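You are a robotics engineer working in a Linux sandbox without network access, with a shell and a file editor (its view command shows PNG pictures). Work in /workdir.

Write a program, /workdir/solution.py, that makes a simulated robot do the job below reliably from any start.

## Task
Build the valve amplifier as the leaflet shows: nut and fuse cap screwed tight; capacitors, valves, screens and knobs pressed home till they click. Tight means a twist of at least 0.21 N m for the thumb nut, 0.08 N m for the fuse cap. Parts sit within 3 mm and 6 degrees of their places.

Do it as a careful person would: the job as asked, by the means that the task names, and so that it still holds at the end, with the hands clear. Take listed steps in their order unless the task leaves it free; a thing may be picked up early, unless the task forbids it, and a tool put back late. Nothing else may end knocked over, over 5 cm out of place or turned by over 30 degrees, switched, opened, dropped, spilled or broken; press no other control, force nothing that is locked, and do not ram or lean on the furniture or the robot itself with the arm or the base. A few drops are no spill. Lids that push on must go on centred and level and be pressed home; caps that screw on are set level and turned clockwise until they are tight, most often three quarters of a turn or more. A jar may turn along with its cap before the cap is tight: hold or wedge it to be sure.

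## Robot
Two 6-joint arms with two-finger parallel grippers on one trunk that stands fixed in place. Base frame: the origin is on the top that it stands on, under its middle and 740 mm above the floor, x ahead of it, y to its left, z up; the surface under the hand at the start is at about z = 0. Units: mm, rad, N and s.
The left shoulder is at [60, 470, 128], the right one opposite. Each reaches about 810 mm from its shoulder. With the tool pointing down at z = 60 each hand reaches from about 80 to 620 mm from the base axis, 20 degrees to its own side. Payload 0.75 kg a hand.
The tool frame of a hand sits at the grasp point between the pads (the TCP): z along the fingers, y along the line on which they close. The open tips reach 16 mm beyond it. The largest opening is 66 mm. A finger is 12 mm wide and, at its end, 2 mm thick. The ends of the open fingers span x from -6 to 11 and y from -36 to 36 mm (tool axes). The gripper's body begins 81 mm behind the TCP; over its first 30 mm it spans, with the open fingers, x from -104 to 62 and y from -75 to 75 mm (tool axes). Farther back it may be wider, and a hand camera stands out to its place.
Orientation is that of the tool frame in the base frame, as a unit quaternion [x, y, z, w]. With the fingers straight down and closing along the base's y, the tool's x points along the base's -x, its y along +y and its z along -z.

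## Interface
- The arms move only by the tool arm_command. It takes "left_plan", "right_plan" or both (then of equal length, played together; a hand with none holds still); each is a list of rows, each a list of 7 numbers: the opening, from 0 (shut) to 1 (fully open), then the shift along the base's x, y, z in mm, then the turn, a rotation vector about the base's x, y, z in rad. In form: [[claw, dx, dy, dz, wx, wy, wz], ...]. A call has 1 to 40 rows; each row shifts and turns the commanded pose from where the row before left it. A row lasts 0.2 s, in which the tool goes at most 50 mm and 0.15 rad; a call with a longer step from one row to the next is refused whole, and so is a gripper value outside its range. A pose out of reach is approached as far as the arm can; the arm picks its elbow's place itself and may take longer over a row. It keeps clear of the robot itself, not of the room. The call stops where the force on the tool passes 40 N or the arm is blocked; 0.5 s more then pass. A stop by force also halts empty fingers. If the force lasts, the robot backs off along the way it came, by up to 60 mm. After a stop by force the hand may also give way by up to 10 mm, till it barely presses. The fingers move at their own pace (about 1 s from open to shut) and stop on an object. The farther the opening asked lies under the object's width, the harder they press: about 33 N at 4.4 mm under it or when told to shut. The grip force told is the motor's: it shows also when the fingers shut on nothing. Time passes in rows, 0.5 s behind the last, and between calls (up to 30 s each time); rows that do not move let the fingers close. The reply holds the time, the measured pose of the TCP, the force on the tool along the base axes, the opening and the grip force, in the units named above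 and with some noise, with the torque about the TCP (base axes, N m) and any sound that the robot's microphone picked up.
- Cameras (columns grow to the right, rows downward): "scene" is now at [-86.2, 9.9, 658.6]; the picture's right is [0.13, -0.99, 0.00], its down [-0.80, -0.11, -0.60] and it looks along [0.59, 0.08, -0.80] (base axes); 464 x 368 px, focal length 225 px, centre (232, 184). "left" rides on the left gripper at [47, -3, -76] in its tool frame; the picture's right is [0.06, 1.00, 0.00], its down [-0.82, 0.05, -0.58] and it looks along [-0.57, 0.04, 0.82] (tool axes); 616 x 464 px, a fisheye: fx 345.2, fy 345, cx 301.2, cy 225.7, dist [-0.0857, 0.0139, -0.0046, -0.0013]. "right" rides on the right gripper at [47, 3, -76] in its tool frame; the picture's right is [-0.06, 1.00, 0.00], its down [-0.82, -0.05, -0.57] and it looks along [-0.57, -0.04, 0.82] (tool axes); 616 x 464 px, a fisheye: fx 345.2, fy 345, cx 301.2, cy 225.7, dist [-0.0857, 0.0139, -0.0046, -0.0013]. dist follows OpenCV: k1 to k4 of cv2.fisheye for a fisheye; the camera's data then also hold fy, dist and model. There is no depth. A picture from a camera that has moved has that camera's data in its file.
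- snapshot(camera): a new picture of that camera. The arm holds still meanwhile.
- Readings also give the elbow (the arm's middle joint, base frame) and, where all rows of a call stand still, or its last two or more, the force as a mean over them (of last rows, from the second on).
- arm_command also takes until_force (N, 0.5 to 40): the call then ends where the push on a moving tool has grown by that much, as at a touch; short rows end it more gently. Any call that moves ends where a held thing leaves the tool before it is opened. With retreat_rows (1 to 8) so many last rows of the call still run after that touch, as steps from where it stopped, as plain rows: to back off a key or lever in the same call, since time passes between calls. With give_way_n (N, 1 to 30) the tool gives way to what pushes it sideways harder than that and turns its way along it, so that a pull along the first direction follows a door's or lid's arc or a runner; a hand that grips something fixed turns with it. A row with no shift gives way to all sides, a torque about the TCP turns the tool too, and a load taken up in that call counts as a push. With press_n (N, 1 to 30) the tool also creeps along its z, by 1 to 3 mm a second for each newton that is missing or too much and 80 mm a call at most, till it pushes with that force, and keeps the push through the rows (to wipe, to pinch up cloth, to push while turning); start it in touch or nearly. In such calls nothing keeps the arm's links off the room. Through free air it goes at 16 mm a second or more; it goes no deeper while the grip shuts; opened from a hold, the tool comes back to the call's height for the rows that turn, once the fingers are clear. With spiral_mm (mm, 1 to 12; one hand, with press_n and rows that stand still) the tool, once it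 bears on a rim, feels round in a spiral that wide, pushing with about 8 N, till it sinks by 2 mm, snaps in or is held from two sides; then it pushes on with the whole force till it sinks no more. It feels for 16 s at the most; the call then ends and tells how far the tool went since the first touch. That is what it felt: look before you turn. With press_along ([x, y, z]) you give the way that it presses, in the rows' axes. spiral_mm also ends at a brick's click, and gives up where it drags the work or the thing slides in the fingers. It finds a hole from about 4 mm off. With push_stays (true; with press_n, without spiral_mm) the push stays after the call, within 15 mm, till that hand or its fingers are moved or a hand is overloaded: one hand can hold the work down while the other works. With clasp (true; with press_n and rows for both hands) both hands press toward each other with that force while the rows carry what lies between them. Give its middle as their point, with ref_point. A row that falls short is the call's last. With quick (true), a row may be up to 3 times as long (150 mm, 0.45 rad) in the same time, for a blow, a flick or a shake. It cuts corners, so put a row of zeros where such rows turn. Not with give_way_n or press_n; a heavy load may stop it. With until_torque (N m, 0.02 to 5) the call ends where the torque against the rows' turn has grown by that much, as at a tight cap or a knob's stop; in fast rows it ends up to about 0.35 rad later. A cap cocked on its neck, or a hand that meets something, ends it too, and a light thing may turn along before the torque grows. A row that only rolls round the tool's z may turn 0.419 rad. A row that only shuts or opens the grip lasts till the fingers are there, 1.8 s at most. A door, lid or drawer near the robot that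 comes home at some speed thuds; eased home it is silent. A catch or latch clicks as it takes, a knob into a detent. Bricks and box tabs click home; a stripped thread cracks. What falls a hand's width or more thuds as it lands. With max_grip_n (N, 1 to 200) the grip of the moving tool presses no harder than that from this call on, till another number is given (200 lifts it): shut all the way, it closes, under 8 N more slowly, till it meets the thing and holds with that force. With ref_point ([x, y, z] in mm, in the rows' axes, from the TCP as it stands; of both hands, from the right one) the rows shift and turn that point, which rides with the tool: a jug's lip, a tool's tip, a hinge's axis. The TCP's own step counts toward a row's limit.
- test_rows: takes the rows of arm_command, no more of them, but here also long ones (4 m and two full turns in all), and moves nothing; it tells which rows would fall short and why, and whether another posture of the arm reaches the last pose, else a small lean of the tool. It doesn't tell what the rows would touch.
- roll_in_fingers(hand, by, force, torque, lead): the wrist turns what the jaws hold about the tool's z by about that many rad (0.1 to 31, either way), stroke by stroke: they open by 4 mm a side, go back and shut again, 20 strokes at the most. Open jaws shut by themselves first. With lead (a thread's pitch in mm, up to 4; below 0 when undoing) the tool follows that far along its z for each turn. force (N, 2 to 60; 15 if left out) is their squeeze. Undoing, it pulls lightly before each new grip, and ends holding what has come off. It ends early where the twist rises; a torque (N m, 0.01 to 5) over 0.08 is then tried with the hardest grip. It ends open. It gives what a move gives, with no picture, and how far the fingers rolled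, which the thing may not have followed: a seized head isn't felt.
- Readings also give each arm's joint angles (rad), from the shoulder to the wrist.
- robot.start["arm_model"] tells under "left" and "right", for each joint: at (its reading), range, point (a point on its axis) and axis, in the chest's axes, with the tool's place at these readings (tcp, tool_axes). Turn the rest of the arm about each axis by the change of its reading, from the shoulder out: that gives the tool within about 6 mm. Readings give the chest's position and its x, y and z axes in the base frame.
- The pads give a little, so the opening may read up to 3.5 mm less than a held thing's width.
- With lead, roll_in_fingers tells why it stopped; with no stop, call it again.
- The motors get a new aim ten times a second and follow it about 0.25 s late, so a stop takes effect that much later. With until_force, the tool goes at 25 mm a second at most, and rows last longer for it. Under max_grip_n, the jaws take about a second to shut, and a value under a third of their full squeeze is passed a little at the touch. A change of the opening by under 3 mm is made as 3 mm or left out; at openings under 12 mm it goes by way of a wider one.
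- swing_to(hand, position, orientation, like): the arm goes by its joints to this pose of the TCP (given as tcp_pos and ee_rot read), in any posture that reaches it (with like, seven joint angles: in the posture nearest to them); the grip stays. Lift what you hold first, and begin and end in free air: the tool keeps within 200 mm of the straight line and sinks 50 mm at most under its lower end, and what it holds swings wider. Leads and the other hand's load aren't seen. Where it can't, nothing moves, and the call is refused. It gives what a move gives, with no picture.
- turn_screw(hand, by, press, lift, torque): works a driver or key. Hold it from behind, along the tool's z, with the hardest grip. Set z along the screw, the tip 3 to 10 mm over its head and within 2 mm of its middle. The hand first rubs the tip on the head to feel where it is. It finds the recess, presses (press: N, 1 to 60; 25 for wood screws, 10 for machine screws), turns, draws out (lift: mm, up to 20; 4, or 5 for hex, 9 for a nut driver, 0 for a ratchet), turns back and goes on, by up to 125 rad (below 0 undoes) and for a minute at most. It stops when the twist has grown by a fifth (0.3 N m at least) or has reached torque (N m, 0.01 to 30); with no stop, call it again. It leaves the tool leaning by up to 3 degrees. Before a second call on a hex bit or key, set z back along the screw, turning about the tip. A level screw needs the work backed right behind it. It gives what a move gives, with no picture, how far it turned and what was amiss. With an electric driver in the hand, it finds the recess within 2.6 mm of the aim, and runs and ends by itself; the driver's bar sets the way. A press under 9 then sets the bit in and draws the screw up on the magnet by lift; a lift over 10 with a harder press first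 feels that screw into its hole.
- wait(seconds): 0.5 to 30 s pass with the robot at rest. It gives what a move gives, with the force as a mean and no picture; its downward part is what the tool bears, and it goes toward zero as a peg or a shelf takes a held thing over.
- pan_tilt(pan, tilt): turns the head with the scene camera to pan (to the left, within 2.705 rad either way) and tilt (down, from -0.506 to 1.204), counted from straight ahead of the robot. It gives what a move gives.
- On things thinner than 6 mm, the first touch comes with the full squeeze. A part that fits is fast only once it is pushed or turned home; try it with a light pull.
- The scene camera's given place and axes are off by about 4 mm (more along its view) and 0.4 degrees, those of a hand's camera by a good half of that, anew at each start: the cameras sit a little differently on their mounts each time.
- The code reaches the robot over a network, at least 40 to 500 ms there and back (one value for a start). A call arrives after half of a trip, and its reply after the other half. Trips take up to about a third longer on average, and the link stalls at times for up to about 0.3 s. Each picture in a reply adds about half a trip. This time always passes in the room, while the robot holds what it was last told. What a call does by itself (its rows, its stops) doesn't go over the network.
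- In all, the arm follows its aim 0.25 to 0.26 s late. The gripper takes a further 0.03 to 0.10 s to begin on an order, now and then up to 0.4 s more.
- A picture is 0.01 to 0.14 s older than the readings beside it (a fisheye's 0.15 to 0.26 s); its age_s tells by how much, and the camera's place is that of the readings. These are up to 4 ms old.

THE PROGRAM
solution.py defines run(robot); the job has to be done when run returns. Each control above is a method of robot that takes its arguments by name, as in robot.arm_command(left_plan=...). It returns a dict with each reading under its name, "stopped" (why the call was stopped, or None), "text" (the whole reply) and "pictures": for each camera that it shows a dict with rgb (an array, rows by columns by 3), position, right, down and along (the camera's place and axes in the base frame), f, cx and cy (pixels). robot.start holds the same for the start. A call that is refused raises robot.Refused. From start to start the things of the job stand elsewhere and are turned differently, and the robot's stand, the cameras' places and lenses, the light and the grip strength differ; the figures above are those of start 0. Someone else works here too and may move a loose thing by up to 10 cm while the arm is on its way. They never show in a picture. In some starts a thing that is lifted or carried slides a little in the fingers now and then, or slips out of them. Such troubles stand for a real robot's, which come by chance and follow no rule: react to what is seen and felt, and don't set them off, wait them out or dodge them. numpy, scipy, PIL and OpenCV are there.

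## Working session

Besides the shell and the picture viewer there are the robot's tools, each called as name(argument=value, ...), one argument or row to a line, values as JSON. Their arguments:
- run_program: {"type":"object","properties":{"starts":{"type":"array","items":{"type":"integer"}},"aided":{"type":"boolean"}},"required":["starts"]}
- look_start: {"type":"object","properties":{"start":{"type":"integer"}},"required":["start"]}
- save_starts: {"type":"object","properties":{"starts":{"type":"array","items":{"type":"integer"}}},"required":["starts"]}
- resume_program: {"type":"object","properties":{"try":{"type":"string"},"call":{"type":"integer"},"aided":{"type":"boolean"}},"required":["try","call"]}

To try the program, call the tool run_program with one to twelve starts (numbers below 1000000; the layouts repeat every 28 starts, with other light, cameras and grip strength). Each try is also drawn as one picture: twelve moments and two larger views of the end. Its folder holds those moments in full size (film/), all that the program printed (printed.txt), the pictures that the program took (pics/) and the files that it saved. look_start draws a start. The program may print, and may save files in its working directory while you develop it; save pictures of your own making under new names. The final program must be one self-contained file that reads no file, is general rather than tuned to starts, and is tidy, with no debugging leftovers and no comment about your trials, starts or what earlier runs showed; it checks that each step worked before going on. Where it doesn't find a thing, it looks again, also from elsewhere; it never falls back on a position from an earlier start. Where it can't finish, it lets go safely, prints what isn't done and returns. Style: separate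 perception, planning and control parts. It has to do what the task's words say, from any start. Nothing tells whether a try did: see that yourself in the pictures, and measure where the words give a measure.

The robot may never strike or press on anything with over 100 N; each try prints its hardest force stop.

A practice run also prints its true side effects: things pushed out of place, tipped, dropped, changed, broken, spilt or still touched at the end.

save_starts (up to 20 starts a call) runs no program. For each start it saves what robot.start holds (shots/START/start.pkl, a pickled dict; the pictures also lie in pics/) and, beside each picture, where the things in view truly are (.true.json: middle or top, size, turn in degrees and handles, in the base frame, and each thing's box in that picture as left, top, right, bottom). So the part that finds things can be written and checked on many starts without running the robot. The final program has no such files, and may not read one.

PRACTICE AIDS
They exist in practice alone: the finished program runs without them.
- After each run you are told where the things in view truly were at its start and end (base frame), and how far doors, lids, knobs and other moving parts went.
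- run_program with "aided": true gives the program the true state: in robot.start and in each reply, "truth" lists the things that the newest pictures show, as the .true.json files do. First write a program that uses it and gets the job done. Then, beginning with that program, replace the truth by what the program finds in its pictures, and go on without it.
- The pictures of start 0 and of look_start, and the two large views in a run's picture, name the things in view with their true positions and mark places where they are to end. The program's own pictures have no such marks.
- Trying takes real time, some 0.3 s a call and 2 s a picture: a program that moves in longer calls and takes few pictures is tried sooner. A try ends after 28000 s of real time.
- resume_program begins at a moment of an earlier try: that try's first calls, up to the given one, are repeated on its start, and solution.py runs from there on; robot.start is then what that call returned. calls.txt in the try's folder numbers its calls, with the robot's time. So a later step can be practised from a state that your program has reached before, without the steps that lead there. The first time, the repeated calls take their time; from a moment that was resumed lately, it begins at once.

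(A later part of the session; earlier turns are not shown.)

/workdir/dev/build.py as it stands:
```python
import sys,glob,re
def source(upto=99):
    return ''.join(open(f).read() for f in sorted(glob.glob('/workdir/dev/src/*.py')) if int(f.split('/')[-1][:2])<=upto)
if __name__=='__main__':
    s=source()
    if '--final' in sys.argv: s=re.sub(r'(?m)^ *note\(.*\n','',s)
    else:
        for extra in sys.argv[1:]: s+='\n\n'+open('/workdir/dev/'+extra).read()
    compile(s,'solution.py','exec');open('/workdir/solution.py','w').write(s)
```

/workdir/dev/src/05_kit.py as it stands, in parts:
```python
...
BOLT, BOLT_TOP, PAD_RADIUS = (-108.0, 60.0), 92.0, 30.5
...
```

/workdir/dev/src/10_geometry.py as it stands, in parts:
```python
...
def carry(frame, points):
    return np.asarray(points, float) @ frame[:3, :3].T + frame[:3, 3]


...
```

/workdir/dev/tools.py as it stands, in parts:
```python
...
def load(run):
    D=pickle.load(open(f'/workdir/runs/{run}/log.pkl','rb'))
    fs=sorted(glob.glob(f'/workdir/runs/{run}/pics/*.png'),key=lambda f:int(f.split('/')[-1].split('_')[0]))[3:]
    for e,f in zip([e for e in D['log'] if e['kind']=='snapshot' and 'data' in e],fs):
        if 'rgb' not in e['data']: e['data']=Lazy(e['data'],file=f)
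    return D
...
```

```bash
cd /workdir/dev; cat src/30_room.py src/32_moves.py
```

```text
# =====================================================================================================
# Planning: clearance, paths and views
# =====================================================================================================

FINGER_BALLS = np.array([(x, y, z, r) for xs, y, z, r in (
    ((-4.5, 7.5), 1.3, 14.5, 1.5), ((-3.5, 7.5), 2.6, 8.0, 2.6), ((-3.0, 7.5), 4.3, 0.0, 4.0), ((-5.0, 8.0), 6.8, -10.0, 6.0),
    ((-7.0, 8.0), 10.5, -24.0, 8.5), ((-10.0, 9.0), 15.0, -40.0, 12.0), ((-15.0, 15.0), 18.0, -60.0, 15.0)) for x in xs])
BODY_BALLS = np.array([(x, y, -91.0, 19.0) for x in (-14, 9) for y in (-60, -30, 0, 30, 60)]
                      + [(50, 0, -83, 13), (33, 0, -86, 10), (-86, -10, -117, 26), (-86, 10, -117, 26), (-50, 0, -120, 22),
                         (-5, 0, -125, 35), (-5, 0, -170, 40), (0, 0, -205, 42)])
NO_BALLS = np.zeros((0, 4))


def hand_balls(gap, load=NO_BALLS):
    """Balls (centre, radius) in the tool frame that fill the hand and what it holds."""
    finger = FINGER_BALLS + [0, gap / 2, 0, 0]
    return np.r_[finger, finger * [1, -1, 1, 1], BODY_BALLS, load]


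def corner_distance(sideways, lengthways):
    """The signed distance from a prism, given those from its outline and from its ends."""
    return np.sqrt(np.maximum(sideways, 0) ** 2 + np.maximum(lengthways, 0) ** 2) + np.minimum(np.maximum(sideways, lengthways), 0)


class Room:
    """What the arms have to keep clear of."""

    CELL = 5.0
    CORNER = np.array([-100.0, -900.0])
    CLUTTER_HEIGHT = 95.0
    ROBOT_POSTS = [(0, 0, 54, 50), (0, 0, 45, 105), (-8, 0, 28, 700),
                   (60, 470, 105, 25), (60, 470, 70, 150), (60, -470, 105, 25), (60, -470, 70, 150)]

    def __init__(self, calibration, leaflet):
        self.calibration, self.leaflet = calibration, leaflet
        self.parts, self.filled = [], []
        steps = np.meshgrid(np.arange(180), np.arange(380), [0], indexing="ij")
        self.cells = np.stack(steps, -1)[:, :, 0] * self.CELL + np.r_[self.CORNER, 0]
        self.bare = np.zeros(self.cells.shape[:2], bool)
        self.to_clutter = np.full(self.bare.shape, -50.0, np.float32)

    def update_clutter(self):
        """Whatever place was neither seen bare nor is taken by a known thing may hold someone else's things."""
        self.bare |= self.from_known(self.cells + 8 * UP, self.cylinders()) < 14
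        clutter = cv2.morphologyEx(np.uint8(~self.bare), cv2.MORPH_OPEN, np.ones((3, 3)))
        outside, inside = (cv2.distanceTransform(mask, cv2.DIST_L2, 5) for mask in (1 - clutter, clutter))
        self.to_clutter = (outside - inside) * np.float32(self.CELL)

    @property
    def seated(self):
        return [Part(seat.kind, seat.frame(self.calibration.chassis, seat.home)[:3, 3], UP) for seat in self.filled]

    def cylinders(self, without=None):
        """Rows of middle, axis, radius and half height for the robot's posts, the chassis's fittings and the parts."""
        fittings = ([(*BOLT, 3, BOLT_TOP), (*FUSE_HOLDER, 7, HOLDER_TOP)] + [(*at, 3, SHAFT_TOP) for at in DIALS.values()]
                    + [(x, y, r + 1, RIM_TOP) for x, y, *_, r in (*VALVE_RINGS.values(), *CLIP_RINGS.values())])
        rows = [(x, y, top / 2, *UP, r, top / 2) for x, y, r, top in self.ROBOT_POSTS]
        rows += [(*carry(self.calibration.chassis, [x, y, top / 2]), *UP, r, top / 2) for x, y, r, top in fittings]
        rows += [row for part in (*self.parts, *self.seated) if part is not without for row in part.cylinders()]
        return np.array(rows)

    def from_furniture(self, points):
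        """Distances from the chassis's box and the leaflet's wedge."""
        box = np.abs(carry(inverse(self.calibration.chassis), points)) - [*DECK_HALF, DECK]
        x, y, z = np.moveaxis(carry(inverse(self.leaflet), points), -1, 0)
        face = np.maximum(z * math.sin(LEAFLET_LEAN) - x * math.cos(LEAFLET_LEAN), z - LEAFLET_SIZE[1] * math.cos(LEAFLET_LEAN))
        return np.minimum(corner_distance(corner_distance(box[..., 0], box[..., 1]), box[..., 2]),
                          corner_distance(np.abs(y) - LEAFLET_SIZE[0] / 2, face))

    def from_clutter(self, points):
        sideways = sample(self.to_clutter, ((points[..., :2] - self.CORNER) / self.CELL)[..., ::-1], -50)
        return corner_distance(sideways, points[..., 2] - self.CLUTTER_HEIGHT)

    def from_known(self, points, cylinders):
        if points.size > 30000:
            return np.concatenate([self.from_known(half, cylinders) for half in np.array_split(points.reshape(-1, 3), 2)]).reshape(points.shape[:-1])
        flat, cylinders = points.reshape(-1, 3).astype(np.float32), cylinders.astype(np.float32)
        middles, axes = cylinders[:, :3], cylinders[:, 3:6]
        along = flat @ axes.T - (middles * axes).sum(1)
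        squared = (flat ** 2).sum(1)[:, None] - 2 * flat @ middles.T + (middles ** 2).sum(1) - along ** 2
        near = corner_distance(np.sqrt(np.maximum(squared, 0)) - cylinders[:, 6], np.abs(along) - cylinders[:, 7]).min(1)
        return np.minimum(near, self.from_furniture(flat)).reshape(points.shape[:-1])

    def distances(self, points, cylinders):
        """How far points lie from the nearest thing that stands on the table."""
        return np.minimum(self.from_known(points, cylinders), self.from_clutter(points))

    def clearances(self, tools, balls, cylinders):
        """For each tool pose and each ball, its clearance from things and its height over the table."""
        centres = balls[:, :3] @ np.swapaxes(tools[..., :3, :3], -1, -2) + tools[..., None, :3, 3]
        return self.distances(centres, cylinders) - balls[:, 3], centres[..., 2] - balls[:, 3]

    def least_clearance(self, tools, balls, cylinders):
        return np.minimum(*self.clearances(tools, balls, cylinders)).min(-1)

    def in_work_area(self, points):
        """Which points lie over the part of the table where this job's things can be."""
        free = [np.hypot(points[..., 0] - x, points[..., 1] - y) > radius for x, y, radius, _ in self.ROBOT_POSTS]
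        return (np.all(free, 0) & (np.abs(points[..., 0] - 360) < 360) & (self.from_furniture(points) > 0)
                & (np.abs(carry(inverse(self.leaflet), points)[..., 1]) < 570))

    def hidden(self, eye, points):
        """Which points the chassis or the leaflet hide from an eye."""
        steps = (eye - points)[..., None, :] * np.array([0.03, 0.07, 0.12, 0.2, 0.3, 0.45, 0.6, 0.8])[:, None]
        return (self.from_furniture(points[..., None, :] + steps) < 0).any(-1)


def travel_time(start, end):
    """Roughly how many seconds a move between two postures takes."""
    change = np.abs(end - start)
    return np.maximum(2.0 * change[..., :3].max(-1), 1.4 * change[..., 3:].max(-1))


def transit(room, arm, start, end, balls, margin=22.0):
    """Postures that lead from one to another, with the arm raised no more than needed to keep clear on the way."""
    share = np.linspace(0, 1, 5 + int(6 * travel_time(start, end)))
    cylinders, best = room.cylinders(), None
    for lift, ramp in [(0.0, 1)] + [(lift, ramp) for lift in (0.08, 0.16, 0.25, 0.35, 0.5, 0.7) for ramp in (0.3, 0.1)]:
        hump = np.sin(np.clip(np.minimum(share, 1 - share) / ramp, 0, 1) * math.pi / 2)
        progress = np.clip(1.2 * share - 0.1, 0, 1) if ramp == 0.1 else share
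        path = start + progress[:, None] * (end - start) + hump[:, None] * lift * np.array([0, -1, 0.3, 0, 0.4, 0])
        path = np.clip(path, np.minimum(arm.LOW + 0.1, np.minimum(start, end)), np.maximum(arm.HIGH - 0.1, np.maximum(start, end)))
        tools = np.array([arm.forward(q) for q in path])
        clear = room.least_clearance(tools, balls, cylinders)
        from_ends = [np.linalg.norm(tools[:, :3, 3] - tools[i, :3, 3], axis=1) for i in (0, -1)]
        wanted = np.minimum(margin, np.minimum(clear[0] + 0.2 * from_ends[0], clear[-1] + 0.2 * from_ends[1]) - 2)
        lack = (wanted - clear).max()
        if best is None or lack < best[0] - 1:
            best = lack, path
        if lack <= 0:
            break
    return best[1][1:]


class ViewPlanner:
    """Picks the hand-camera views that tell most about the arms' errors or about the unseen table."""

    def __init__(self, room, side, template):
        self.room, self.side, self.template = room, side, template
        arm, mount = room.calibration.arms[side], room.calibration.mount(side)
        random = np.random.default_rng(0)
        tools = np.array([pose(rotation(heading(towards) * lean) @ hand_turn(out * arm.sign + math.pi + spin),
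                               arm.shoulder * [1, 1, 0] + heading(out * arm.sign) * far + UP * height)
                          for out, far, height, spin, towards, lean in random.uniform(
                              [-1.55, 170, 160, -2.2, 0, 0], [0.5, 640, 250, 2.2, 2 * math.pi, 0.85], (3500, 6))])
        x, y, z = carry(inverse(room.leaflet), tools[:, :3, 3]).T
        self.tools = tools[(arm.ease(tools) > 0) & (np.abs(y) < 560) & (x < z * math.tan(LEAFLET_LEAN) - 110)]
        self.postures, self.cameras = arm.solve(self.tools), self.tools @ mount
        self.unused = np.ones(len(self.tools), bool)
        self.refresh()

    def refresh(self):
        self.clear = self.room.least_clearance(self.tools, hand_balls(MAX_GAP), self.room.cylinders())

    def sight(self, points, farthest):
        """Which views see which points from near and steeply enough."""
        rows = []
        for cameras in np.array_split(self.cameras, 20):
            rays = points - cameras[:, None, :3, 3]
            distance = np.linalg.norm(rays, axis=-1)
            free = sample(self.template.margin, self.template.pixels(rays @ cameras[:, :3, :3]), 1) == 0
            rows.append(free & (distance < farthest) & (rays[..., 2] < -0.55 * distance))
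        return np.concatenate(rows)

    def choose(self, gains, now, least_clear):
        value = np.where(self.unused & (self.clear > least_clear), gains / (4 + travel_time(now, self.postures)), -1)
        index = value.argmax()
        self.unused[index] = False
        return index if value[index] > 0 else None

    def for_calibration(self, now):
        model = self.room.calibration
        rings = MARKS.points[MARKS.kinds != MARKS.BORDER][::12]
        share = self.sight(carry(model.chassis, np.r_[rings, MARKS.points[MARKS.owners == "edge"][::5]]), 520).mean(1)
        if sum(sighting[0] == self.side for sighting in model.sightings) < 2:
            return self.choose(share ** 4 * (share > 0.2), now, 55)
        gains = np.zeros(len(share))
        for i in np.flatnonzero(share > min(0.4, 0.6 * share.max())):
            gains[i] = model.worth(self.side, self.postures[i]) ** 2
        return self.choose(gains, now, 35)

    def coverage(self, points):
        """Which views show which points of the table well."""
        sight = self.sight(points, 400)
        views, spots = np.nonzero(sight & (self.room.from_furniture(points) < 90))
        sight[views, spots] = ~self.room.hidden(self.cameras[views, :3, 3], points[spots])
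        return sight


# =====================================================================================================
# Planning: grips, and the way of a part to its seat
# =====================================================================================================

# For each kind: the width that the fingers meet, the height of their tips in a grip from above, and that of a slanted grip.
HOLDS = {TRANSFORMER: (58, 6, 15), DISC: (21.6, 4.8, 8), NUT: (28, 3.5, 7), FUSE: (6.3, 20, 25), FUSE_CAP: (22, 9, 15),
         CAPACITOR: (30, 20, 28), SCREEN: (29, 25, 31), GREEN_VALVE: (20, 19, 30), RED_VALVE: (26, 29, 38),
         BLACK_VALVE: (31, 40, 47), RED_KNOB: (23, 7, 11), BLUE_KNOB: (23, 7, 11), YELLOW_KNOB: (23, 7, 11)}
TIP, TIP_EDGES, PAD = 16.0, np.array([-6.0, 11.0]), np.array([3.0, 0.0, 9.5])
UPRIGHT_SLANTS, RAISING_SLANTS = (0, 10, -10, 20, -20, 28, -28), (36, 43, 50, -48, -55, -61)
RELAYING_SLANTS = (75, -75, 90, -90, 105, -105, 128, -128, 142, -142)
SPINS = np.array([pose(rotation(UP * angle)) for angle in np.arange(48) * math.pi / 24])


class Grip:
    """How a part sits in the fingers: they close across its axis, and slant by so many degrees from it."""

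    def __init__(self, kind, slant):
        self.kind, self.slant = kind, slant
        self.width, tips, height = HOLDS[kind]
        turn = hand_turn(0, math.radians(slant))
        place = -turn @ (PAD * [kind not in (NUT, FUSE_CAP), 1, 1])
        corners = place + TIP * turn[:, 2] + TIP_EDGES[:, None] * turn[:, 0]
        if slant in UPRIGHT_SLANTS:
            place[2] += tips - corners[:, 2].min()
        else:
            beyond = max((np.sign(slant) * corners[:, 0]).max() - kind.radius + 2.5, 0)
            place += [-np.sign(slant) * beyond, 0, height]
        self.tool = pose(turn, place)

    @property
    def load(self):
        """Balls in the tool frame that fill the part."""
        kind = self.kind
        heights = np.linspace(0.3 * min(kind.radius, kind.height), kind.height - 0.3 * min(kind.radius, kind.height), 4)
        if kind.height > 1.5 * kind.radius:
            centres, radius = heights[:, None] * UP, kind.radius
        else:
            radius = kind.height / 2 + 1
            centres = (kind.radius - radius + 2) * SPINS[::6, :3, 0] + UP * kind.height / 2
        return np.c_[carry(inverse(self.tool), centres), np.full(len(centres), radius)]


def lowest_tip(tool):
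    """The height of the lowest corner of the fingertips."""
    return tool[2, 3] + TIP * tool[2, 2] + (TIP_EDGES * tool[2, 0]).min()


def payload(part):
    """What the fingers take of a find."""
    return Part(FUSE, part.foot + UP * FUSE_IN_STAND, UP) if part.kind is FUSE_STAND else part


def aligned(tool, held, foot, axis):
    """The pose near that of the tool which puts the part held in it on this foot and axis."""
    frame = tool @ held
    return nudged(frame, np.r_[foot - frame[:3, 3], turn_between(frame[:3, 2], axis)]) @ inverse(held)


def free_roll(room, arm, tool):
    """The angles of the last joint between which the hand can roll from this pose: back first, then forth."""
    angles = np.arange(-60, 61) * 0.1
    tools = tool @ np.array([pose(rotation(UP * angle)) for angle in angles])
    spin = arm.solve(tool)[5] - arm.sign * angles
    free = (room.least_clearance(tools, BODY_BALLS, room.cylinders()) > 10) & (np.abs(spin) < 2.75)
    return spin[60 - np.argmin(np.r_[free[59::-1], False])], spin[60 + np.argmin(np.r_[free[61:], False])]


@dataclass
class Stance:
    """Where a hand stands to take or leave a part, and how far it opens there."""

    tool: np.ndarray
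    opening: float


@dataclass
class Move:
    """One carry of a part, to its seat or to a stop on the table."""

    side: str
    grip: Grip
    take: Stance
    leave: Stance
    stop: Part
    cost: float


class MovePlanner:
    """Finds the safest chain of carries from where a part is to its seat, with stops on the table to change the grip or the hand."""

    HOVER, STOP_COST = 50.0, 14.0

    def __init__(self, room, part, seat):
        self.room, self.seat = room, seat
        self.part = payload(part)
        self.cylinders = room.cylinders(without=part)

    def finger_costs(self, tools, grip):
        """For each tool pose, the cost and size of the opening that best keeps the fingers off the neighbours."""
        openings, costs = np.minimum(grip.width + np.array([16, 10, 6]), MAX_GAP), []
        for opening, extra in zip(openings, (0, 1, 3)):
            things, table = self.room.clearances(tools, hand_balls(opening)[:2 * len(FINGER_BALLS)], self.cylinders)
            near = things.min(-1)
            costs.append(np.where((near > -3) & (table.min(-1) > 1), extra + 0.5 * np.maximum(4 - near, 0) ** 2, np.inf))
        return np.min(costs, 0), openings[np.argmin(costs, 0)]

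    def rate(self, arm, grip, frames, rise, in_the_open=False):
        """For each frame of the part, the cost of the best stance, its tool pose and its opening."""
        tools = frames[:, None] @ SPINS[::4 if in_the_open else 1] @ grip.tool
        roll = np.abs(tools[..., 2, 1])
        usable = (tools[..., 2, 2] < (-0.55 if grip.slant > 0 else -0.45)) & (roll < (0.01 if in_the_open else 0.51))
        ease = np.full(usable.shape, -1.0)
        ease[usable] = np.minimum(arm.ease(tools[usable]), arm.ease(shifted(tools[usable], UP * rise)) + 0.05)
        usable = ease > 0
        costs, openings = np.full(usable.shape, np.inf), np.full(usable.shape, min(grip.width + 24, MAX_GAP), float)
        if usable.any():
            q, chosen = arm.solve(tools[usable]), tools[usable]
            things, table = self.room.clearances(chosen, BODY_BALLS, self.cylinders)
            body = np.minimum(things.min(-1), table.min(-1))
            costs[usable] = (np.where(body > 7, 0.04 * np.maximum(22 - body, 0) ** 2, np.inf) + 25 * np.maximum(0.25 - ease[usable], 0)
                             + 40 * roll[usable] ** 2 + 5 * roll[usable] + np.abs(q) @ [0, 0, 0, 0.5, 0, 0.4] + 4 * np.maximum(0.8 - q[:, 4], 0))
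            if not in_the_open:
                extra, openings[usable] = self.finger_costs(chosen, grip)
                costs[usable] += extra
        best = np.arange(len(frames)), costs.argmin(1)
        return costs[best], tools[best], openings[best]

    def stops(self, count, lying):
        """Poses of the part at free places of the table that lie near its way."""
        spots = self.room.cells[::8, ::8].reshape(-1, 3)
        spots = spots[self.room.in_work_area(spots)]
        kind = self.part.kind
        free = self.room.distances(spots + UP * 10, self.cylinders) - (kind.height / 2 if lying else kind.radius)
        target = self.seat.frame(self.room.calibration.chassis, 0)[:3, 3]
        detour = np.linalg.norm(spots - self.part.middle, axis=1) + np.linalg.norm(spots - target, axis=1)
        order = np.argsort(detour + 6 * np.maximum(60 - free, 0))
        order = order[free[order] > 22][:count]
        extras = 0.004 * detour[order] + 0.1 * np.maximum(50 - free[order], 0)
        if not lying:
            return [Part(kind, spot, UP) for spot in spots[order]], extras
        axes = SPINS[::6, :3, 0]
        return ([Part(kind, spot + UP * kind.radius - axis * kind.height / 2, axis) for spot in spots[order] for axis in axes],
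                np.repeat(extras, len(axes)))

    def search(self, slants, stops, extras, shunned):
        """The first carry of the cheapest chain over these stops, or None."""
        start, end = self.part.frame, self.seat.frame(self.room.calibration.chassis, self.seat.home)
        between = np.array([stop.frame for stop in stops]).reshape(-1, 4, 4)
        holds, rated = [(side, Grip(self.part.kind, slant)) for side in SIDES for slant in slants], []
        for side, grip in holds:
            arm = self.room.calibration.arms[side]
            here = self.rate(arm, grip, start[None], self.HOVER)
            there = self.rate(arm, grip, end[None], self.seat.clear - self.seat.home + 15)
            here[0][0] += 12 * shunned.count((side, grip.slant))
            there[0][0] += 0.004 * grip.slant ** 2 + 0.25 * abs(grip.slant)
            if grip.slant not in ((0,) if self.seat.way == SCREW else UPRIGHT_SLANTS):
                there[0][0] = np.inf
            rated.append([np.concatenate(v) for v in zip(here, there, self.rate(arm, grip, between, self.HOVER, True))])
        costs = np.array([cost for cost, _, _ in rated])
        to_go = np.r_[np.inf, 0.0, np.full(len(stops), np.inf)]
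        for _ in range(3):
            onward = (costs + to_go).min(1)
            to_go[2:] = (costs[:, 2:] + onward[:, None]).min(0) + self.STOP_COST + extras
        totals = costs[:, :1] + costs + to_go
        hold, node = np.unravel_index(totals.argmin(), totals.shape)
        if not np.isfinite(totals[hold, node]):
            return None
        take, leave = (Stance(rated[hold][1][i], rated[hold][2][i]) for i in (0, node))
        return Move(*holds[hold], take, leave, stops[node - 2] if node > 1 else None, totals[hold, node])

    def plan(self, shunned=()):
        """The next carry; grips (side, slant) that have failed are shunned."""
        best = self.search(UPRIGHT_SLANTS, [], np.zeros(0), shunned)
        if (best is None or best.cost > 1.5 * self.STOP_COST) and self.part.kind is not FUSE:
            best = self.search(UPRIGHT_SLANTS + RAISING_SLANTS, *self.stops(90, False), shunned)
        if best is None or best.cost > 5.5 * self.STOP_COST:
            (standing, a), (lying, b) = self.stops(40, False), self.stops(25, True)
            wider = self.search(UPRIGHT_SLANTS + RAISING_SLANTS + RELAYING_SLANTS, standing + lying, np.r_[a, b], shunned)
            best = min(filter(None, (best, wider)), key=lambda move: move.cost, default=None)
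        return best
```

```bash
cd /workdir/dev; cat src/40_hand.py; cat ed.py lib.py tools.py shots.py t33.py
```

```text
# =====================================================================================================
# Control: one hand
# =====================================================================================================

class Trouble(Exception):
    """A step has not worked out."""


class Hand:
    """Moves one arm in calibrated coordinates and keeps its latest readings."""

    ROW_SHIFT, ROW_TURN, ROW_ROLL = 45.0, 0.14, 0.4
    PLAY = np.radians([0.18, 0.55, 0.45, 0.18, 0.22, 0.18])
    STIFFNESS = np.array([43.0, 265.0, 227.0, 78.0, 37.0, 10.4]) * 1000    # N mm per rad

    def __init__(self, rig, side):
        self.rig, self.side = rig, side
        self.model = rig.calibration
        self.arm = self.model.arms[side]
        self.take_readings(rig.robot.start)
        self.aim, self.strain, self.sag = self.read_pose, np.zeros(6), np.zeros(6)
        self.claw, self.load = 1.0, NO_BALLS

    def take_readings(self, reply):
        side = self.side
        rough = np.array(reply[side + "_joint angles"], float)[[0, 1, 3, 4, 5, 6]]
        self.joints = self.arm.refine(rough, np.array(reply[side + "_tcp_pos"], float))
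        self.read_pose = self.arm.forward(self.joints)
        self.force = np.array(reply[side + "_ft_force"], float)
        self.twist = -np.array(reply[side + "_moment"], float) @ self.read_pose[:3, 2]
        self.gap = float(reply[side + "_finger_gap"])

    @property
    def tool(self):
        """The true pose of the tool."""
        return self.model.tool(self.side, self.joints)

    @property
    def posture(self):
        return self.model.true_joints(self.side, self.joints)

    @property
    def tips(self):
        return lowest_tip(self.tool)

    def as_read(self, tool):
        """What the readings would tell with the tool truly at this pose."""
        joints = self.arm.solve(tool)
        if np.isnan(joints).any():
            return tool @ inverse(self.tool) @ self.read_pose
        return self.arm.forward(self.model.read_joints(self.side, joints))

    def rows_through(self, poses, pace=1.0):
        """Rows of even length that lead from the first of these commanded poses through the others."""
        steps = np.array([step_between(a, b) for a, b in zip(poses, poses[1:])])
        lengths = np.maximum(np.linalg.norm(steps[:, :3], axis=1) / self.ROW_SHIFT,
                             np.linalg.norm(steps[:, 3:], axis=1) / self.ROW_TURN) / pace + 1e-9
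        ends = np.cumsum(lengths)
        rows, here = [], poses[0]
        for mark in np.linspace(0, ends[-1], math.ceil(ends[-1]) + 1)[1:]:
            i = min(np.searchsorted(ends, mark), len(steps) - 1)
            there = nudged(poses[i], steps[i] * (1 - (ends[i] - mark) / lengths[i]))
            rows.append(np.r_[self.claw, step_between(here, there)])
            here = there
        return rows

    def still(self, count):
        return [np.r_[self.claw, np.zeros(6)]] * count

    def send(self, rows, **options):
        """Plays the rows; the reply tells of the last call that they took."""
        while True:
            now, rows = rows[:40], rows[40:]
            reply = self.rig.call("arm_command", **{self.side + "_plan": [[float(v) for v in row] for row in now]}, **options)
            aims = [self.aim]
            for row in now:
                aims.append(nudged(aims[-1], row[1:]))
            for change in np.nan_to_num(np.diff(self.arm.solve(np.array(aims)), axis=0)):
                self.strain = np.clip(self.strain + change, -self.PLAY, self.PLAY)
            self.aim = aims[-1]
            if "row's line" in reply["text"]:
                way = unit(step_between(aims[0], aims[-1])[:3])
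                self.aim = shifted(self.aim, way * (step_between(self.aim, self.read_pose)[:3] @ way))
                return reply
            if reply["stopped"] or "out of reach" in reply["text"] or "press_n" in options:
                self.aim, self.strain = self.read_pose, np.zeros(6)
                return reply
            if not rows:
                return reply

    def move(self, *tools):
        return self.send(self.rows_through([self.aim] + [self.as_read(tool) for tool in tools]))

    def go(self, goal, speed=60.0, rest=2, push=0.0, **options):
        """Goes straight to a goal, first taking up the play of the joints that turn back.

        The joints are soft: with a push, in N straight down, the command leads by just what they give under it.
        """
        wanted = self.as_read(goal)
        joints = self.arm.solve(wanted)
        if np.isnan(joints + self.arm.solve(self.aim)).any():
            return self.send(self.rows_through([self.aim, wanted], speed / 5 / self.ROW_SHIFT) + self.still(rest), **options)
        _, points, axes = self.arm.chain(self.posture)
        give = np.cross(axes, goal[:3, 3] - points) @ (-UP * push) / self.STIFFNESS
        change = joints + give - self.joints
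        play = (np.sign(change) * self.PLAY - self.strain) * np.minimum(np.abs(change) / self.PLAY, 1)
        taut = self.arm.forward(self.arm.solve(self.aim) + play)
        end = self.arm.forward(joints + give + self.sag + self.strain + play)
        rows = self.rows_through([self.aim, taut]) + self.rows_through([taut, end], speed / 5 / self.ROW_SHIFT)
        return self.send(rows + self.still(rest), **options)

    def correct(self, goal, speed=60.0, rest=2, **options):
        """Goes to a goal from rest in free air, allowing for how far the arm now hangs off its command."""
        self.sag = np.nan_to_num(self.arm.solve(self.aim) - self.joints - self.strain)
        return self.go(goal, speed, rest, **options)

    def settle(self, goal, sideways, upwards, tries=4):
        """Corrects in free air until the tool is within so many mm of the goal."""
        for _ in range(tries):
            miss = step_between(self.tool, goal)
            if np.hypot(*miss[:2]) < sideways and abs(miss[2]) < upwards and np.linalg.norm(miss[3:]) < 0.02:
                break
            if self.correct(shifted(goal, -UP * miss[2] * (abs(miss[2]) < upwards)))["stopped"]:
                raise Trouble(f"the {self.side} hand has met something")
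        note('   settled', _, step_between(self.tool, goal)[:3], np.degrees(step_between(self.tool, goal)[3:]))

    def rise(self, height, rest=0, speed=90.0):
        """Goes straight up, as far as the arm reaches."""
        heights = [h for h in np.arange(height, 10, -5) if self.arm.ease(shifted(self.tool, UP * h)) > -0.1]
        return self.go(shifted(self.tool, UP * max(heights, default=10)), speed, rest)

    def touch_down(self, depth, force=7.0):
        """Lowers the tool slowly by at most so many mm; tells whether it met something."""
        rows = self.rows_through([self.aim, shifted(self.aim, -UP * depth)], 3 / self.ROW_SHIFT)
        return bool(self.send(rows, until_force=force)["stopped"])

    def feel(self, force, width):
        """Feels round in a spiral for the hole that the held part is to go into."""
        down = self.read_pose[:3, :3] @ self.tool[:3, :3].T @ -UP
        return self.send(self.still(5), press_n=force, press_along=[float(v) for v in down], spiral_mm=width)

    def roll_rows(self, angle, step=ROW_ROLL):
        """Rows that turn the tool about its own axis, clockwise as seen from behind."""
        count = math.ceil(abs(angle) / step + 1e-9)
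        return [np.r_[self.claw, 0, 0, 0, self.aim[:3, 2] * angle / count]] * count

    def roll_to(self, spin):
        """The roll that takes the last joint to this angle."""
        return self.arm.sign * (self.posture[5] - spin)

    def open_to(self, gap):
        self.claw = min(gap / MAX_GAP, 1.0)
        self.send(self.still(2))

    def shut(self, force=200):
        self.claw = 0.0
        self.send(self.still(3), max_grip_n=force)

    def travel(self, goal, *then, rest=0):
        """Goes to a posture on a clear path, then straight through further tool poses."""
        path = transit(self.rig.room, self.arm, self.posture, goal, hand_balls(max(self.gap, self.claw * MAX_GAP), self.load))
        poses = [self.arm.forward(self.model.read_joints(self.side, q)) for q in path]
        return self.send(self.rows_through([self.aim] + poses + [self.as_read(tool) for tool in then]) + self.still(rest))

    def come_over(self, tool, height, rest):
        """Travels to a tool pose by way of one above it."""
        heights = [h for h in np.linspace(height, 0, 5) if self.arm.ease(shifted(tool, UP * h)) > -0.1]
        return self.travel(self.arm.solve(shifted(tool, UP * max(heights, default=0))), tool, rest=rest)

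    @property
    def parking(self):
        return pose(hand_turn(math.pi), self.arm.shoulder + [220, 0, 130])

    def park(self):
        if np.linalg.norm(self.tool[:3, 3] - self.parking[:3, 3]) > 40:
            self.travel(self.arm.solve(self.parking))

    def picture(self, reply):
        picture = Picture(reply["pictures"][self.side], np.eye(4))
        picture.taken = self.side, self.joints, self.gap
        self.rig.place(picture)
        return picture

    def look(self):
        return self.picture(self.rig.call("snapshot", camera=self.side))


class Rig:
    """The robot: its calibration, its hands and its head."""

    def __init__(self, robot):
        self.robot = robot
        self.calibration = Calibration()
        self.room = None
        self.hands = {side: Hand(self, side) for side in SIDES}

    def call(self, control, **arguments):
        reply = getattr(self.robot, control)(**arguments)
        for side, hand in self.hands.items():
            if side + "_tcp_pos" in reply:
                hand.take_readings(reply)
        return reply

    def use(self, side):
        """That hand, with the other one out of its way."""
        for other, hand in self.hands.items():
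            if other != side:
                hand.park()
        return self.hands[side]

    def place(self, picture):
        """Gives a hand camera's picture its pose by the present calibration."""
        side, joints, gap = picture.taken
        tool = self.calibration.tool(side, joints)
        picture.place = tool @ self.calibration.mount(side)
        picture.block_fingers(tool, gap)

    def overview(self):
        data = self.call("snapshot", camera="scene")["pictures"]["scene"]
        u, _, v = np.linalg.svd(np.column_stack([data["right"], data["down"], data["along"]]))
        return Picture(data, pose(u @ v, data["position"]))
def sub(f,a,b,cnt=1):
    s=open('/workdir/dev/src/'+f).read();assert a in s,(f,a);open('/workdir/dev/src/'+f,'w').write(s.replace(a,b,cnt))
def between(f,a,b,new):
    s=open('/workdir/dev/src/'+f).read();i=s.index(a);j=s.index(b,i) if b else len(s);open('/workdir/dev/src/'+f,'w').write(s[:i]+new+s[j:])
import build,pickle,json,time,sys
exec(compile(build.source(),'lib_src','exec'))
def note(*a,**k): pass
from tools import sheet,load,snaps
np.set_printoptions(precision=2,suppress=True,linewidth=170)
def truth(s):
    seen={}
    for c in ['scene','left','right']:
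        for t in json.load(open(f'/workdir/shots/{s%28}/pics/000_{c}.true.json'))['things']: seen[(t['name'],tuple(t['centre']))]=t
    return list(seen.values())
def given(d):
    u,_,vt=np.linalg.svd(np.array([d['right'],d['down'],d['along']]).T);return pose(u@vt,d['position'])
def session(run):
    D=load(run);C=Calibration();C.__dict__.update({k:v for k,v in D['cal'].items() if k!='arms'})
    room=Room(C,D['leaflet']);pics=[]
    for i,e in enumerate(D['log']):
        if 'joints' in e:
            T=C.tool(e['side'],e['joints']);P=Picture(e['data'],T@C.mount(e['side']));P.block_fingers(T,e['gap']);P.taken=e['side'],e['joints'],e['gap'];P.tag=e['tag'];P.index=i+1;P.tool=T;pics.append(P)
    return D,C,room,pics
RUNS=['008_start0','008_start12','008_start25']+['009_start%d'%s for s in (1,15,22,9,18,23,27,2,19,7)]
NAMES={'ring transformer':TRANSFORMER,'clamp disc':DISC,'fuse':FUSE_STAND,'thumb nut':NUT,'blue capacitor':CAPACITOR,'red rectifier valve':RED_VALVE,'large black valve':BLACK_VALVE,'small green valve':GREEN_VALVE,'valve screen':SCREEN,'red knob':RED_KNOB,'blue knob':BLUE_KNOB,'yellow knob':YELLOW_KNOB,'fuse cap':FUSE_CAP}
def true_parts(s): return [(NAMES[t['name']],np.array(t['centre'],float)) for t in truth(s) if t['name'] in NAMES]
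import numpy as np, pickle, cv2
from scipy.spatial.transform import Rotation as Rot
import glob
class Lazy(dict):
    def __missing__(self,k):
        if k=='rgb': return cv2.imread(self['file'])[...,::-1].copy()
        raise KeyError(k)
def load(run):
    D=pickle.load(open(f'/workdir/runs/{run}/log.pkl','rb'))
    fs=sorted(glob.glob(f'/workdir/runs/{run}/pics/*.png'),key=lambda f:int(f.split('/')[-1].split('_')[0]))[3:]
    for e,f in zip([e for e in D['log'] if e['kind']=='snapshot' and 'data' in e],fs):
        if 'rgb' not in e['data']: e['data']=Lazy(e['data'],file=f)
    return D
def snaps(D,h=None):
    return [(e['h'],e['o']['pictures'][e['h']],e['last']) for e in D['log'] if e['kind']=='snap' and (e['h']==h if h else e['h']!='scene')]
def campose(p):
    R=np.array([p['right'],p['down'],p['along']]).T
    u,_,vt=np.linalg.svd(R); return u@vt,np.array(p['position'])
def proj(p,X,R=None,t=None):
    if R is None: R,t=campose(p)
    Y=(X-t)@R
    if 'dist' not in p: return np.stack([p['f']*Y[...,0]/Y[...,2]+p['cx'],p['f']*Y[...,1]/Y[...,2]+p['cy']],-1)
    r=np.hypot(Y[...,0],Y[...,1])+1e-9; th=np.arctan2(r,Y[...,2]); k=p['dist']; t2=th*th
    d=th*(1+t2*(k[0]+t2*(k[1]+t2*(k[2]+t2*k[3]))))/r
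    return np.stack([p['f']*Y[...,0]*d+p['cx'],p['fy']*Y[...,1]*d+p['cy']],-1)
def sheet(ims,cols,name,scale=1,labels=None):
    ims=[cv2.resize(i,None,fx=scale,fy=scale,interpolation=cv2.INTER_CUBIC if scale>1 else cv2.INTER_AREA) if scale!=1 else i for i in ims]
    h=max(i.shape[0] for i in ims);w=max(i.shape[1] for i in ims);rows=-(-len(ims)//cols)
    W=np.zeros((rows*h,cols*w,3),np.uint8)
    for k,i in enumerate(ims):
        if i.ndim==2: i=np.dstack([i]*3)
        W[k//cols*h:k//cols*h+i.shape[0],k%cols*w:k%cols*w+i.shape[1]]=i
        if labels: cv2.putText(W,str(labels[k]),(k%cols*w+3,k//cols*h+14),0,0.5,(255,255,0),1)
    cv2.imwrite('/workdir/v/'+name+'.png',W[...,::-1])
import sys
from tools import *
run=sys.argv[1];L=load(run)['log'];ids=[int(a) for a in sys.argv[3:]];sc=float(sys.argv[2])
sheet([L[i-1]['data']['rgb'] for i in ids],max(1,int(1300/616/sc)),'a',sc,[str(i)+' '+L[i-1]['tag'] for i in ids])
from tools import *
import sys
np.set_printoptions(precision=1,suppress=True,linewidth=170)
L=load(sys.argv[1])['log']
for rng in sys.argv[2:]:
    a,b=map(int,rng.split('-'))
    for i in range(a,b+1):
        e=L[i-1]
        for side in ('left','right'):
            pl=e['args'].get(side+'_plan')
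            if pl is not None:
                T=e['tool'][side];print(i,len(pl),'claw %.2f'%pl[-1][0],'cmd',np.sum(pl,0)[1:4],np.degrees(np.sum(pl,0)[4:]),'tool',T[:3,3],'z',T[:3,2]*57.3,'F',np.array(e['o'][side+'_ft_force']),'M',e['o'][side+'_moment'],'gap',e['o'][side+'_finger_gap'],{k:v for k,v in e['args'].items() if 'plan' not in k and k!='press_along'})
    print()
```

```bash
cd /workdir/dev; for s in 104 105 110 116 108; do echo "## $s"; sed -n '/===== thumb/,/===== fuse/p' ../runs/015_start$s/notes.txt | sed -n '/peck/,/TROUBLE\|TIGHT/p' | grep -E "peck|rolled|regrip|slow|TIGHT|TROUBLE|variant|held" | sed -E 's/ +/ /g; s/\[ /[/g; s/ \]/]/g; s/^\[([0-9]+) [0-9]+s\]/\1/' | cut -c1-110 | head -30; done
```

```text
## 104
129 peck 0 [0.1 0.3 94.2] -> [0.2 -0.2 -4.3] [-0.4 -0.2] [0.8 -0.5 6.4] 26.20
130 variant low 0.06
131 rolled 2.45 twist 0.03 [-2.6 3.3 1.2] [-0.2 -1.3 87.2] 26.20
137 regrip 26.50 0.00 [-0.6 -0.5 19.5]
138 rolled 7.59 twist 0.02 [-4.1 4.2 -5.9] [-0.8 -1.5 86.9] 26.40
143 regrip 26.50 -0.01 [-0.6 -1.3 17.5]
144 rolled 12.73 twist 0.06 [-5.3 4.1 -7.1] [-2.1 -1. 86.3] 26.40
151 regrip 26.40 -0.03 [-1.8 -1.8 20.8]
152 rolled 17.69 twist -0.08 [3.5 -2.8 5.2] [-6.1 -0.3 88.4] 23.50
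152 TROUBLE the thumb nut is not in the fingers
## 105
131 peck 0 [0.6 0.4 95.8] -> [0.2 -0.3 -3.9] [-0. -0.] [-0.2 1.2 6.6] 26.90
132 variant low 0.10
133 rolled 2.42 twist 0.03 [-3. 3.5 0.5] [-0.3 -0.8 87.5] 26.90
139 regrip 26.90 -0.02 [-0.4 -0.2 20.8]
140 rolled 7.53 twist 0.06 [-5.6 5.4 0.4] [-0.3 -0.8 86.3] 26.90
144 regrip 26.50 0.02 [0.5 -0.1 17.5]
145 rolled 12.66 twist 0.07 [-0.6 0.6 -3.5] [-1.9 -2.2 85.6] 26.20
152 regrip 26.40 0.05 [-0.3 -2.9 18.4]
153 rolled 17.75 twist 0.05 [-3.3 2.9 -1.1] [-4.4 -0.6 85.3] 26.20
158 regrip 26.50 0.00 [-0.2 -2.8 19.4]
159 rolled 22.87 twist 0.04 [-8. 8.8 -6.9] [-4.4 -0.9 84.7] 26.20
164 regrip 26.00 -0.05 [-1.8 -2.6 21.5]
165 rolled 23.76 twist -0.04 [0.6 -1. -1.1] [6.5 -6.7 82.6] 22.80
165 TROUBLE the thumb nut is not in the fingers
## 110
119 peck 0 [-0.3 1.1 93.4] -> [0.2 0. -3.9] [-0.3 -0.2] [2.5 -2.8 2.5] 26.20
120 variant low 0.10
121 rolled 2.42 twist -0.00 [1.6 -1.1 -0.5] [-0.5 -1. 86.3] 26.20
128 regrip 26.60 0.03 [-0.2 -0.4 19.4]
129 rolled 7.54 twist 0.07 [-2.8 1.9 1.9] [-0.7 -0.3 84.9] 26.30
134 regrip 26.80 -0.02 [-0.3 -0.4 19.]
135 rolled 12.69 twist 0.06 [0.3 -2.8 -2.4] [-0.6 -1. 85.6] 26.80
140 regrip 26.90 -0.03 [0.3 -0.8 18.3]
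141 rolled 17.85 twist 0.01 [0.4 -0.9 3.5] [-1.2 -0.3 83.5] 26.90
146 regrip 26.60 0.02 [0.7 -1. 19.6]
147 rolled 22.99 twist 0.03 [-3.9 2.5 -6.1] [-2.2 -1.3 84.2] 26.20
154 regrip 26.20 -0.01 [-1.2 -2.2 20.1]
155 rolled 28.13 twist 0.06 [-0.3 -0.9 -2.9] [-3.7 -1.2 83.9] 26.20
161 regrip 26.50 0.02 [-0.1 -2.7 19.7]
162 rolled 33.28 twist 0.04 [-4. 2.7 -8.] [-5.1 -1.6 82.9] 26.20
168 regrip 25.70 -0.02 [-1.3 -4. 17.6]
169 rolled 37.80 twist -0.19 [0.2 -0.9 2.7] [-9.2 1. 82.5] 23.80
170 slow 0.10 by 0.039 twist -0.02 [1.4 -2. 0.2] [-9.4 1.5 82.6] 23.40
171 stopped in row 10 (left hand): the held thing left the tool; the commanded pose is now the measured one
171 slow 0.15 by 0.174 twist 0.02 [1.7 -1.6 1.1] [-14.5 10.9 83.1] 0.00
172 slow 0.20 by 0.234 twist 0.06 [4.3 -3. 2.] [-15.6 11.9 82.9] 0.00
172 TROUBLE the hand has wandered
## 116
120 peck 0 [-0.6 0.4 96.3] -> [0.7 0. -4.4] [0.1 -0.1] [2.7 -2.3 11.5] 27.00
121 variant low 0.10
122 rolled 2.43 twist 0.07 [-1.2 0.8 6.4] [0.1 -0.8 86.9] 27.00
127 regrip 26.60 -0.04 [-1.5 -0.5 22.]
128 rolled 7.55 twist 0.04 [-3.3 3.1 -6.] [0. -1.1 88.2] 26.20
135 regrip 26.20 -0.01 [-0.6 -0.7 22.]
136 rolled 12.72 twist 0.05 [-0.3 0.7 -4.5] [-2.5 -4.2 86.7] 26.20
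142 regrip 26.20 -0.01 [-1.1 -3.5 17.9]
143 rolled 17.86 twist 0.08 [-1.5 3.7 -5.2] [-5.6 1.5 87.8] 23.90
150 regrip 25.80 -0.04 [-1.3 -3.9 18.9]
151 rolled 23.00 twist 0.08 [-1.9 4.8 -5.] [-7.2 -0.6 86.] 23.90
157 regrip 18.60 -0.05 [-7. -6.3 20.2]
157 TROUBLE the thumb nut is not in the fingers
## 108
116 peck 0 [-0.3 0. 96.6] -> [0.2 -0.7 -3.1] [-0.3 0.4] [-1.6 4.6 17.4] 26.10
117 variant low 0.10
118 rolled 2.51 twist 0.04 [1.2 -3.6 2.9] [0.1 -0.3 88.2] 26.10
124 regrip 26.50 0.02 [-0.5 0.1 19.9]
125 rolled 7.62 twist 0.02 [-0.5 2.8 0.7] [-0.6 -0.3 86.4] 26.50
128 regrip 26.90 0.04 [-0.3 0.2 19.2]
129 rolled 12.78 twist 0.03 [0.4 -2.2 -0.7] [-0.4 -0.4 85.9] 26.90
132 regrip 26.90 0.00 [0.4 0.3 20.6]
133 rolled 17.95 twist 0.04 [-1. 2.9 -1.] [-0.4 -0.2 84.8] 26.90
136 regrip 26.50 -0.01 [0.7 0.3 20.8]
137 rolled 23.10 twist 0.06 [-0.9 4.5 0.9] [-0.4 -0.5 84.3] 26.50
140 regrip 26.10 -0.03 [0.1 0.4 21.7]
141 rolled 28.25 twist 0.04 [1.6 0.6 0.] [-0.4 -0.4 83.4] 26.10
145 regrip 26.50 0.03 [-0.1 0.3 19.3]
146 rolled 33.39 twist 0.10 [-0.7 1.8 -1.2] [-0.4 -0.3 82.2] 26.10
149 regrip 26.50 -0.01 [0.7 0.2 19.9]
150 rolled 37.76 twist -0.18 [0.3 0.2 1.4] [-0.6 -0.7 81.4] 26.10
151 slow 0.10 by 0.014 twist -0.04 [-0.3 0.8 -0.5] [-0.7 -0.7 81.4] 26.10
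152 slow 0.15 by 0.012 twist -0.02 [-0.6 1.1 0.1] [-0.7 -0.7 81.4] 26.10
153 slow 0.20 by 0.044 twist 0.01 [0.1 -0.1 0.5] [-0.8 -0.7 81.4] 26.10
154 slow 0.25 by 0.043 twist -0.01 [0.5 0.9 0.4] [-0.6 -0.6 81.5] 26.10
155 slow 0.30 by 0.067 twist 0.00 [-0.5 0.6 0.] [-0.6 -0.6 81.5] 26.10
156 slow 0.40 by 0.181 twist 0.02 [-0.3 1.2 0.8] [-0.4 -0.6 81.4] 26.50
156 TIGHT 0.40 38.12
```

```bash
cd /workdir/dev; cat > t41.py <<'EOF'
from lib import *
for run in sys.argv[1:]:
    D=load(run);L=D['log'];print('##',run)
    for i,e in enumerate(L):
        if 'truth' in e and ('thumb nut' in e['tag'] or 'clamp disc' in e['tag']) and not e['tag'].startswith('look'):
            d={n:(c,t) for n,c,t,f in e['truth']}
            names=[n for n in d if 'nut' in n or 'chassis' in n or 'bolt' in n]
            T=e['tool'][e['side']]
            print(i+1,e['tag'][:9],{n[:8]:d[n][0] for n in names},'tool',T[:3,3],'bolt',carry(e['chassis'],[*BOLT,0])[:2])
EOF
python3 t41.py 015_start105 015_start110 015_start108 | cut -c1-200
```

```text
## 015_start105
91 track cla {'amplifie': [297.0, -12.0, 46.0], 'thumb nu': [409.0, -281.0, 7.0]} tool [351.82  94.29 130.61] bolt [346.81  98.91]
98 after cla {'amplifie': [297.0, -12.0, 46.0], 'thumb nu': [409.0, -281.0, 7.0]} tool [350.98  95.94 123.14] bolt [346.84  99.21]
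110 put thumb {'amplifie': [297.0, -12.0, 46.0], 'thumb nu': [107.0, 136.0, 20.0]} tool [100.   135.41  34.42] bolt [346.84  99.21]
126 track thu {'amplifie': [297.0, -12.0, 46.0], 'thumb nu': [352.0, 99.0, 111.0]} tool [344.96  99.98 123.36] bolt [346.84  99.21]
138 stroke th {'amplifie': [297.0, -12.0, 46.0], 'thumb nu': [354.0, 97.0, 94.0]} tool [347.43  98.85 106.45] bolt [346.83  99.04]
143 stroke th {'amplifie': [297.0, -12.0, 46.0], 'thumb nu': [354.0, 97.0, 93.0]} tool [346.74  99.08 102.25] bolt [346.83  99.04]
151 stroke th {'amplifie': [296.0, -11.0, 46.0], 'thumb nu': [351.0, 99.0, 92.0]} tool [347.33  99.71 102.4 ] bolt [346.83  99.04]
157 stroke th {'amplifie': [296.0, -11.0, 46.0], 'thumb nu': [351.0, 99.0, 91.0]} tool [346.84  99.33 102.76] bolt [346.83  99.04]
163 stroke th {'amplifie': [296.0, -11.0, 46.0], 'thumb nu': [351.0, 99.0, 90.0]} tool [346.87  97.96 104.  ] bolt [346.83  99.04]
166 trouble t {'amplifie': [296.0, -11.0, 46.0], 'thumb nu': [351.0, 99.0, 90.0]} tool [337.87  92.58 103.18] bolt [346.83  99.04]
## 015_start110
79 track cla {'amplifie': [298.0, 0.0, 46.0], 'thumb nu': [146.0, -159.0, 7.0]} tool [362.79 106.43 129.71] bolt [359.33 107.5 ]
86 after cla {'amplifie': [298.0, 0.0, 46.0], 'thumb nu': [146.0, -159.0, 7.0]} tool [361.56 103.6  122.85] bolt [359.46 107.8 ]
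98 put thumb {'amplifie': [298.0, 0.0, 46.0], 'thumb nu': [141.0, -61.0, 21.0]} tool [141.07 -58.49  34.43] bolt [359.46 107.8 ]
113 track thu {'amplifie': [298.0, 0.0, 46.0], 'thumb nu': [356.0, 109.0, 119.0]} tool [357.2  107.79 129.51] bolt [359.46 107.8 ]
127 stroke th {'amplifie': [298.0, 0.0, 46.0], 'thumb nu': [358.0, 108.0, 94.0]} tool [358.81 107.37 107.53] bolt [359.12 107.67]
133 stroke th {'amplifie': [298.0, 0.0, 46.0], 'thumb nu': [358.0, 108.0, 93.0]} tool [359.81 107.74 105.74] bolt [359.12 107.67]
139 stroke th {'amplifie': [298.0, 0.0, 46.0], 'thumb nu': [357.0, 109.0, 92.0]} tool [359.82 108.14 104.93] bolt [359.12 107.67]
145 stroke th {'amplifie': [298.0, 0.0, 46.0], 'thumb nu': [357.0, 109.0, 91.0]} tool [358.88 108.26 104.57] bolt [359.12 107.67]
153 stroke th {'amplifie': [297.0, 1.0, 46.0], 'thumb nu': [356.0, 110.0, 90.0]} tool [360.11 107.62 104.52] bolt [359.12 107.67]
160 stroke th {'amplifie': [296.0, 1.0, 46.0], 'thumb nu': [355.0, 110.0, 90.0]} tool [358.08 107.47 103.32] bolt [359.12 107.67]
167 stroke th {'amplifie': [295.0, 2.0, 46.0], 'thumb nu': [353.0, 111.0, 89.0]} tool [359.38 107.91 100.38] bolt [359.12 107.67]
173 trouble t {'amplifie': [295.0, 2.0, 46.0], 'thumb nu': [353.0, 111.0, 88.0]} tool [372.6  118.94 101.34] bolt [359.12 107.67]
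## 015_start108
79 track cla {'amplifie': [226.0, 167.0, 46.0], 'thumb nu': [369.0, -216.0, 7.0]} tool [114.72 213.07 127.73] bolt [115.08 213.48]
86 after cla {'amplifie': [226.0, 167.0, 46.0], 'thumb nu': [369.0, -216.0, 7.0]} tool [111.18 210.02 127.7 ] bolt [115.21 213.72]
98 put thumb {'amplifie': [226.0, 167.0, 46.0], 'thumb nu': [95.0, -62.0, 19.0]} tool [101.87 -60.52  31.29] bolt [115.21 213.72]
114 track thu {'amplifie': [226.0, 167.0, 46.0], 'thumb nu': [110.0, 216.0, 112.0]} tool [112.98 216.67 122.21] bolt [115.21 213.72]
123 stroke th {'amplifie': [226.0, 167.0, 46.0], 'thumb nu': [112.0, 214.0, 94.0]} tool [114.84 214.09 105.56] bolt [115.26 213.5 ]
127 stroke th {'amplifie': [226.0, 167.0, 46.0], 'thumb nu': [112.0, 214.0, 93.0]} tool [114.28 213.81 104.16] bolt [115.26 213.5 ]
131 stroke th {'amplifie': [226.0, 167.0, 46.0], 'thumb nu': [112.0, 214.0, 92.0]} tool [114.26 214.19 104.36] bolt [115.26 213.5 ]
135 stroke th {'amplifie': [226.0, 167.0, 46.0], 'thumb nu': [112.0, 214.0, 91.0]} tool [114.49 214.72 104.02] bolt [115.26 213.5 ]
139 stroke th {'amplifie': [226.0, 167.0, 46.0], 'thumb nu': [112.0, 214.0, 90.0]} tool [114.24 214.09 104.19] bolt [115.26 213.5 ]
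144 stroke th {'amplifie': [226.0, 167.0, 46.0], 'thumb nu': [112.0, 214.0, 89.0]} tool [115.25 213.93 100.91] bolt [115.26 213.5 ]
148 stroke th {'amplifie': [226.0, 167.0, 46.0], 'thumb nu': [112.0, 214.0, 89.0]} tool [115.21 214.75 100.63] bolt [115.26 213.5 ]
160 after thu {'amplifie': [226.0, 167.0, 46.0], 'thumb nu': [112.0, 214.0, 88.0]} tool [117.97 209.25 140.71] bolt [115.26 213.5 ]
```

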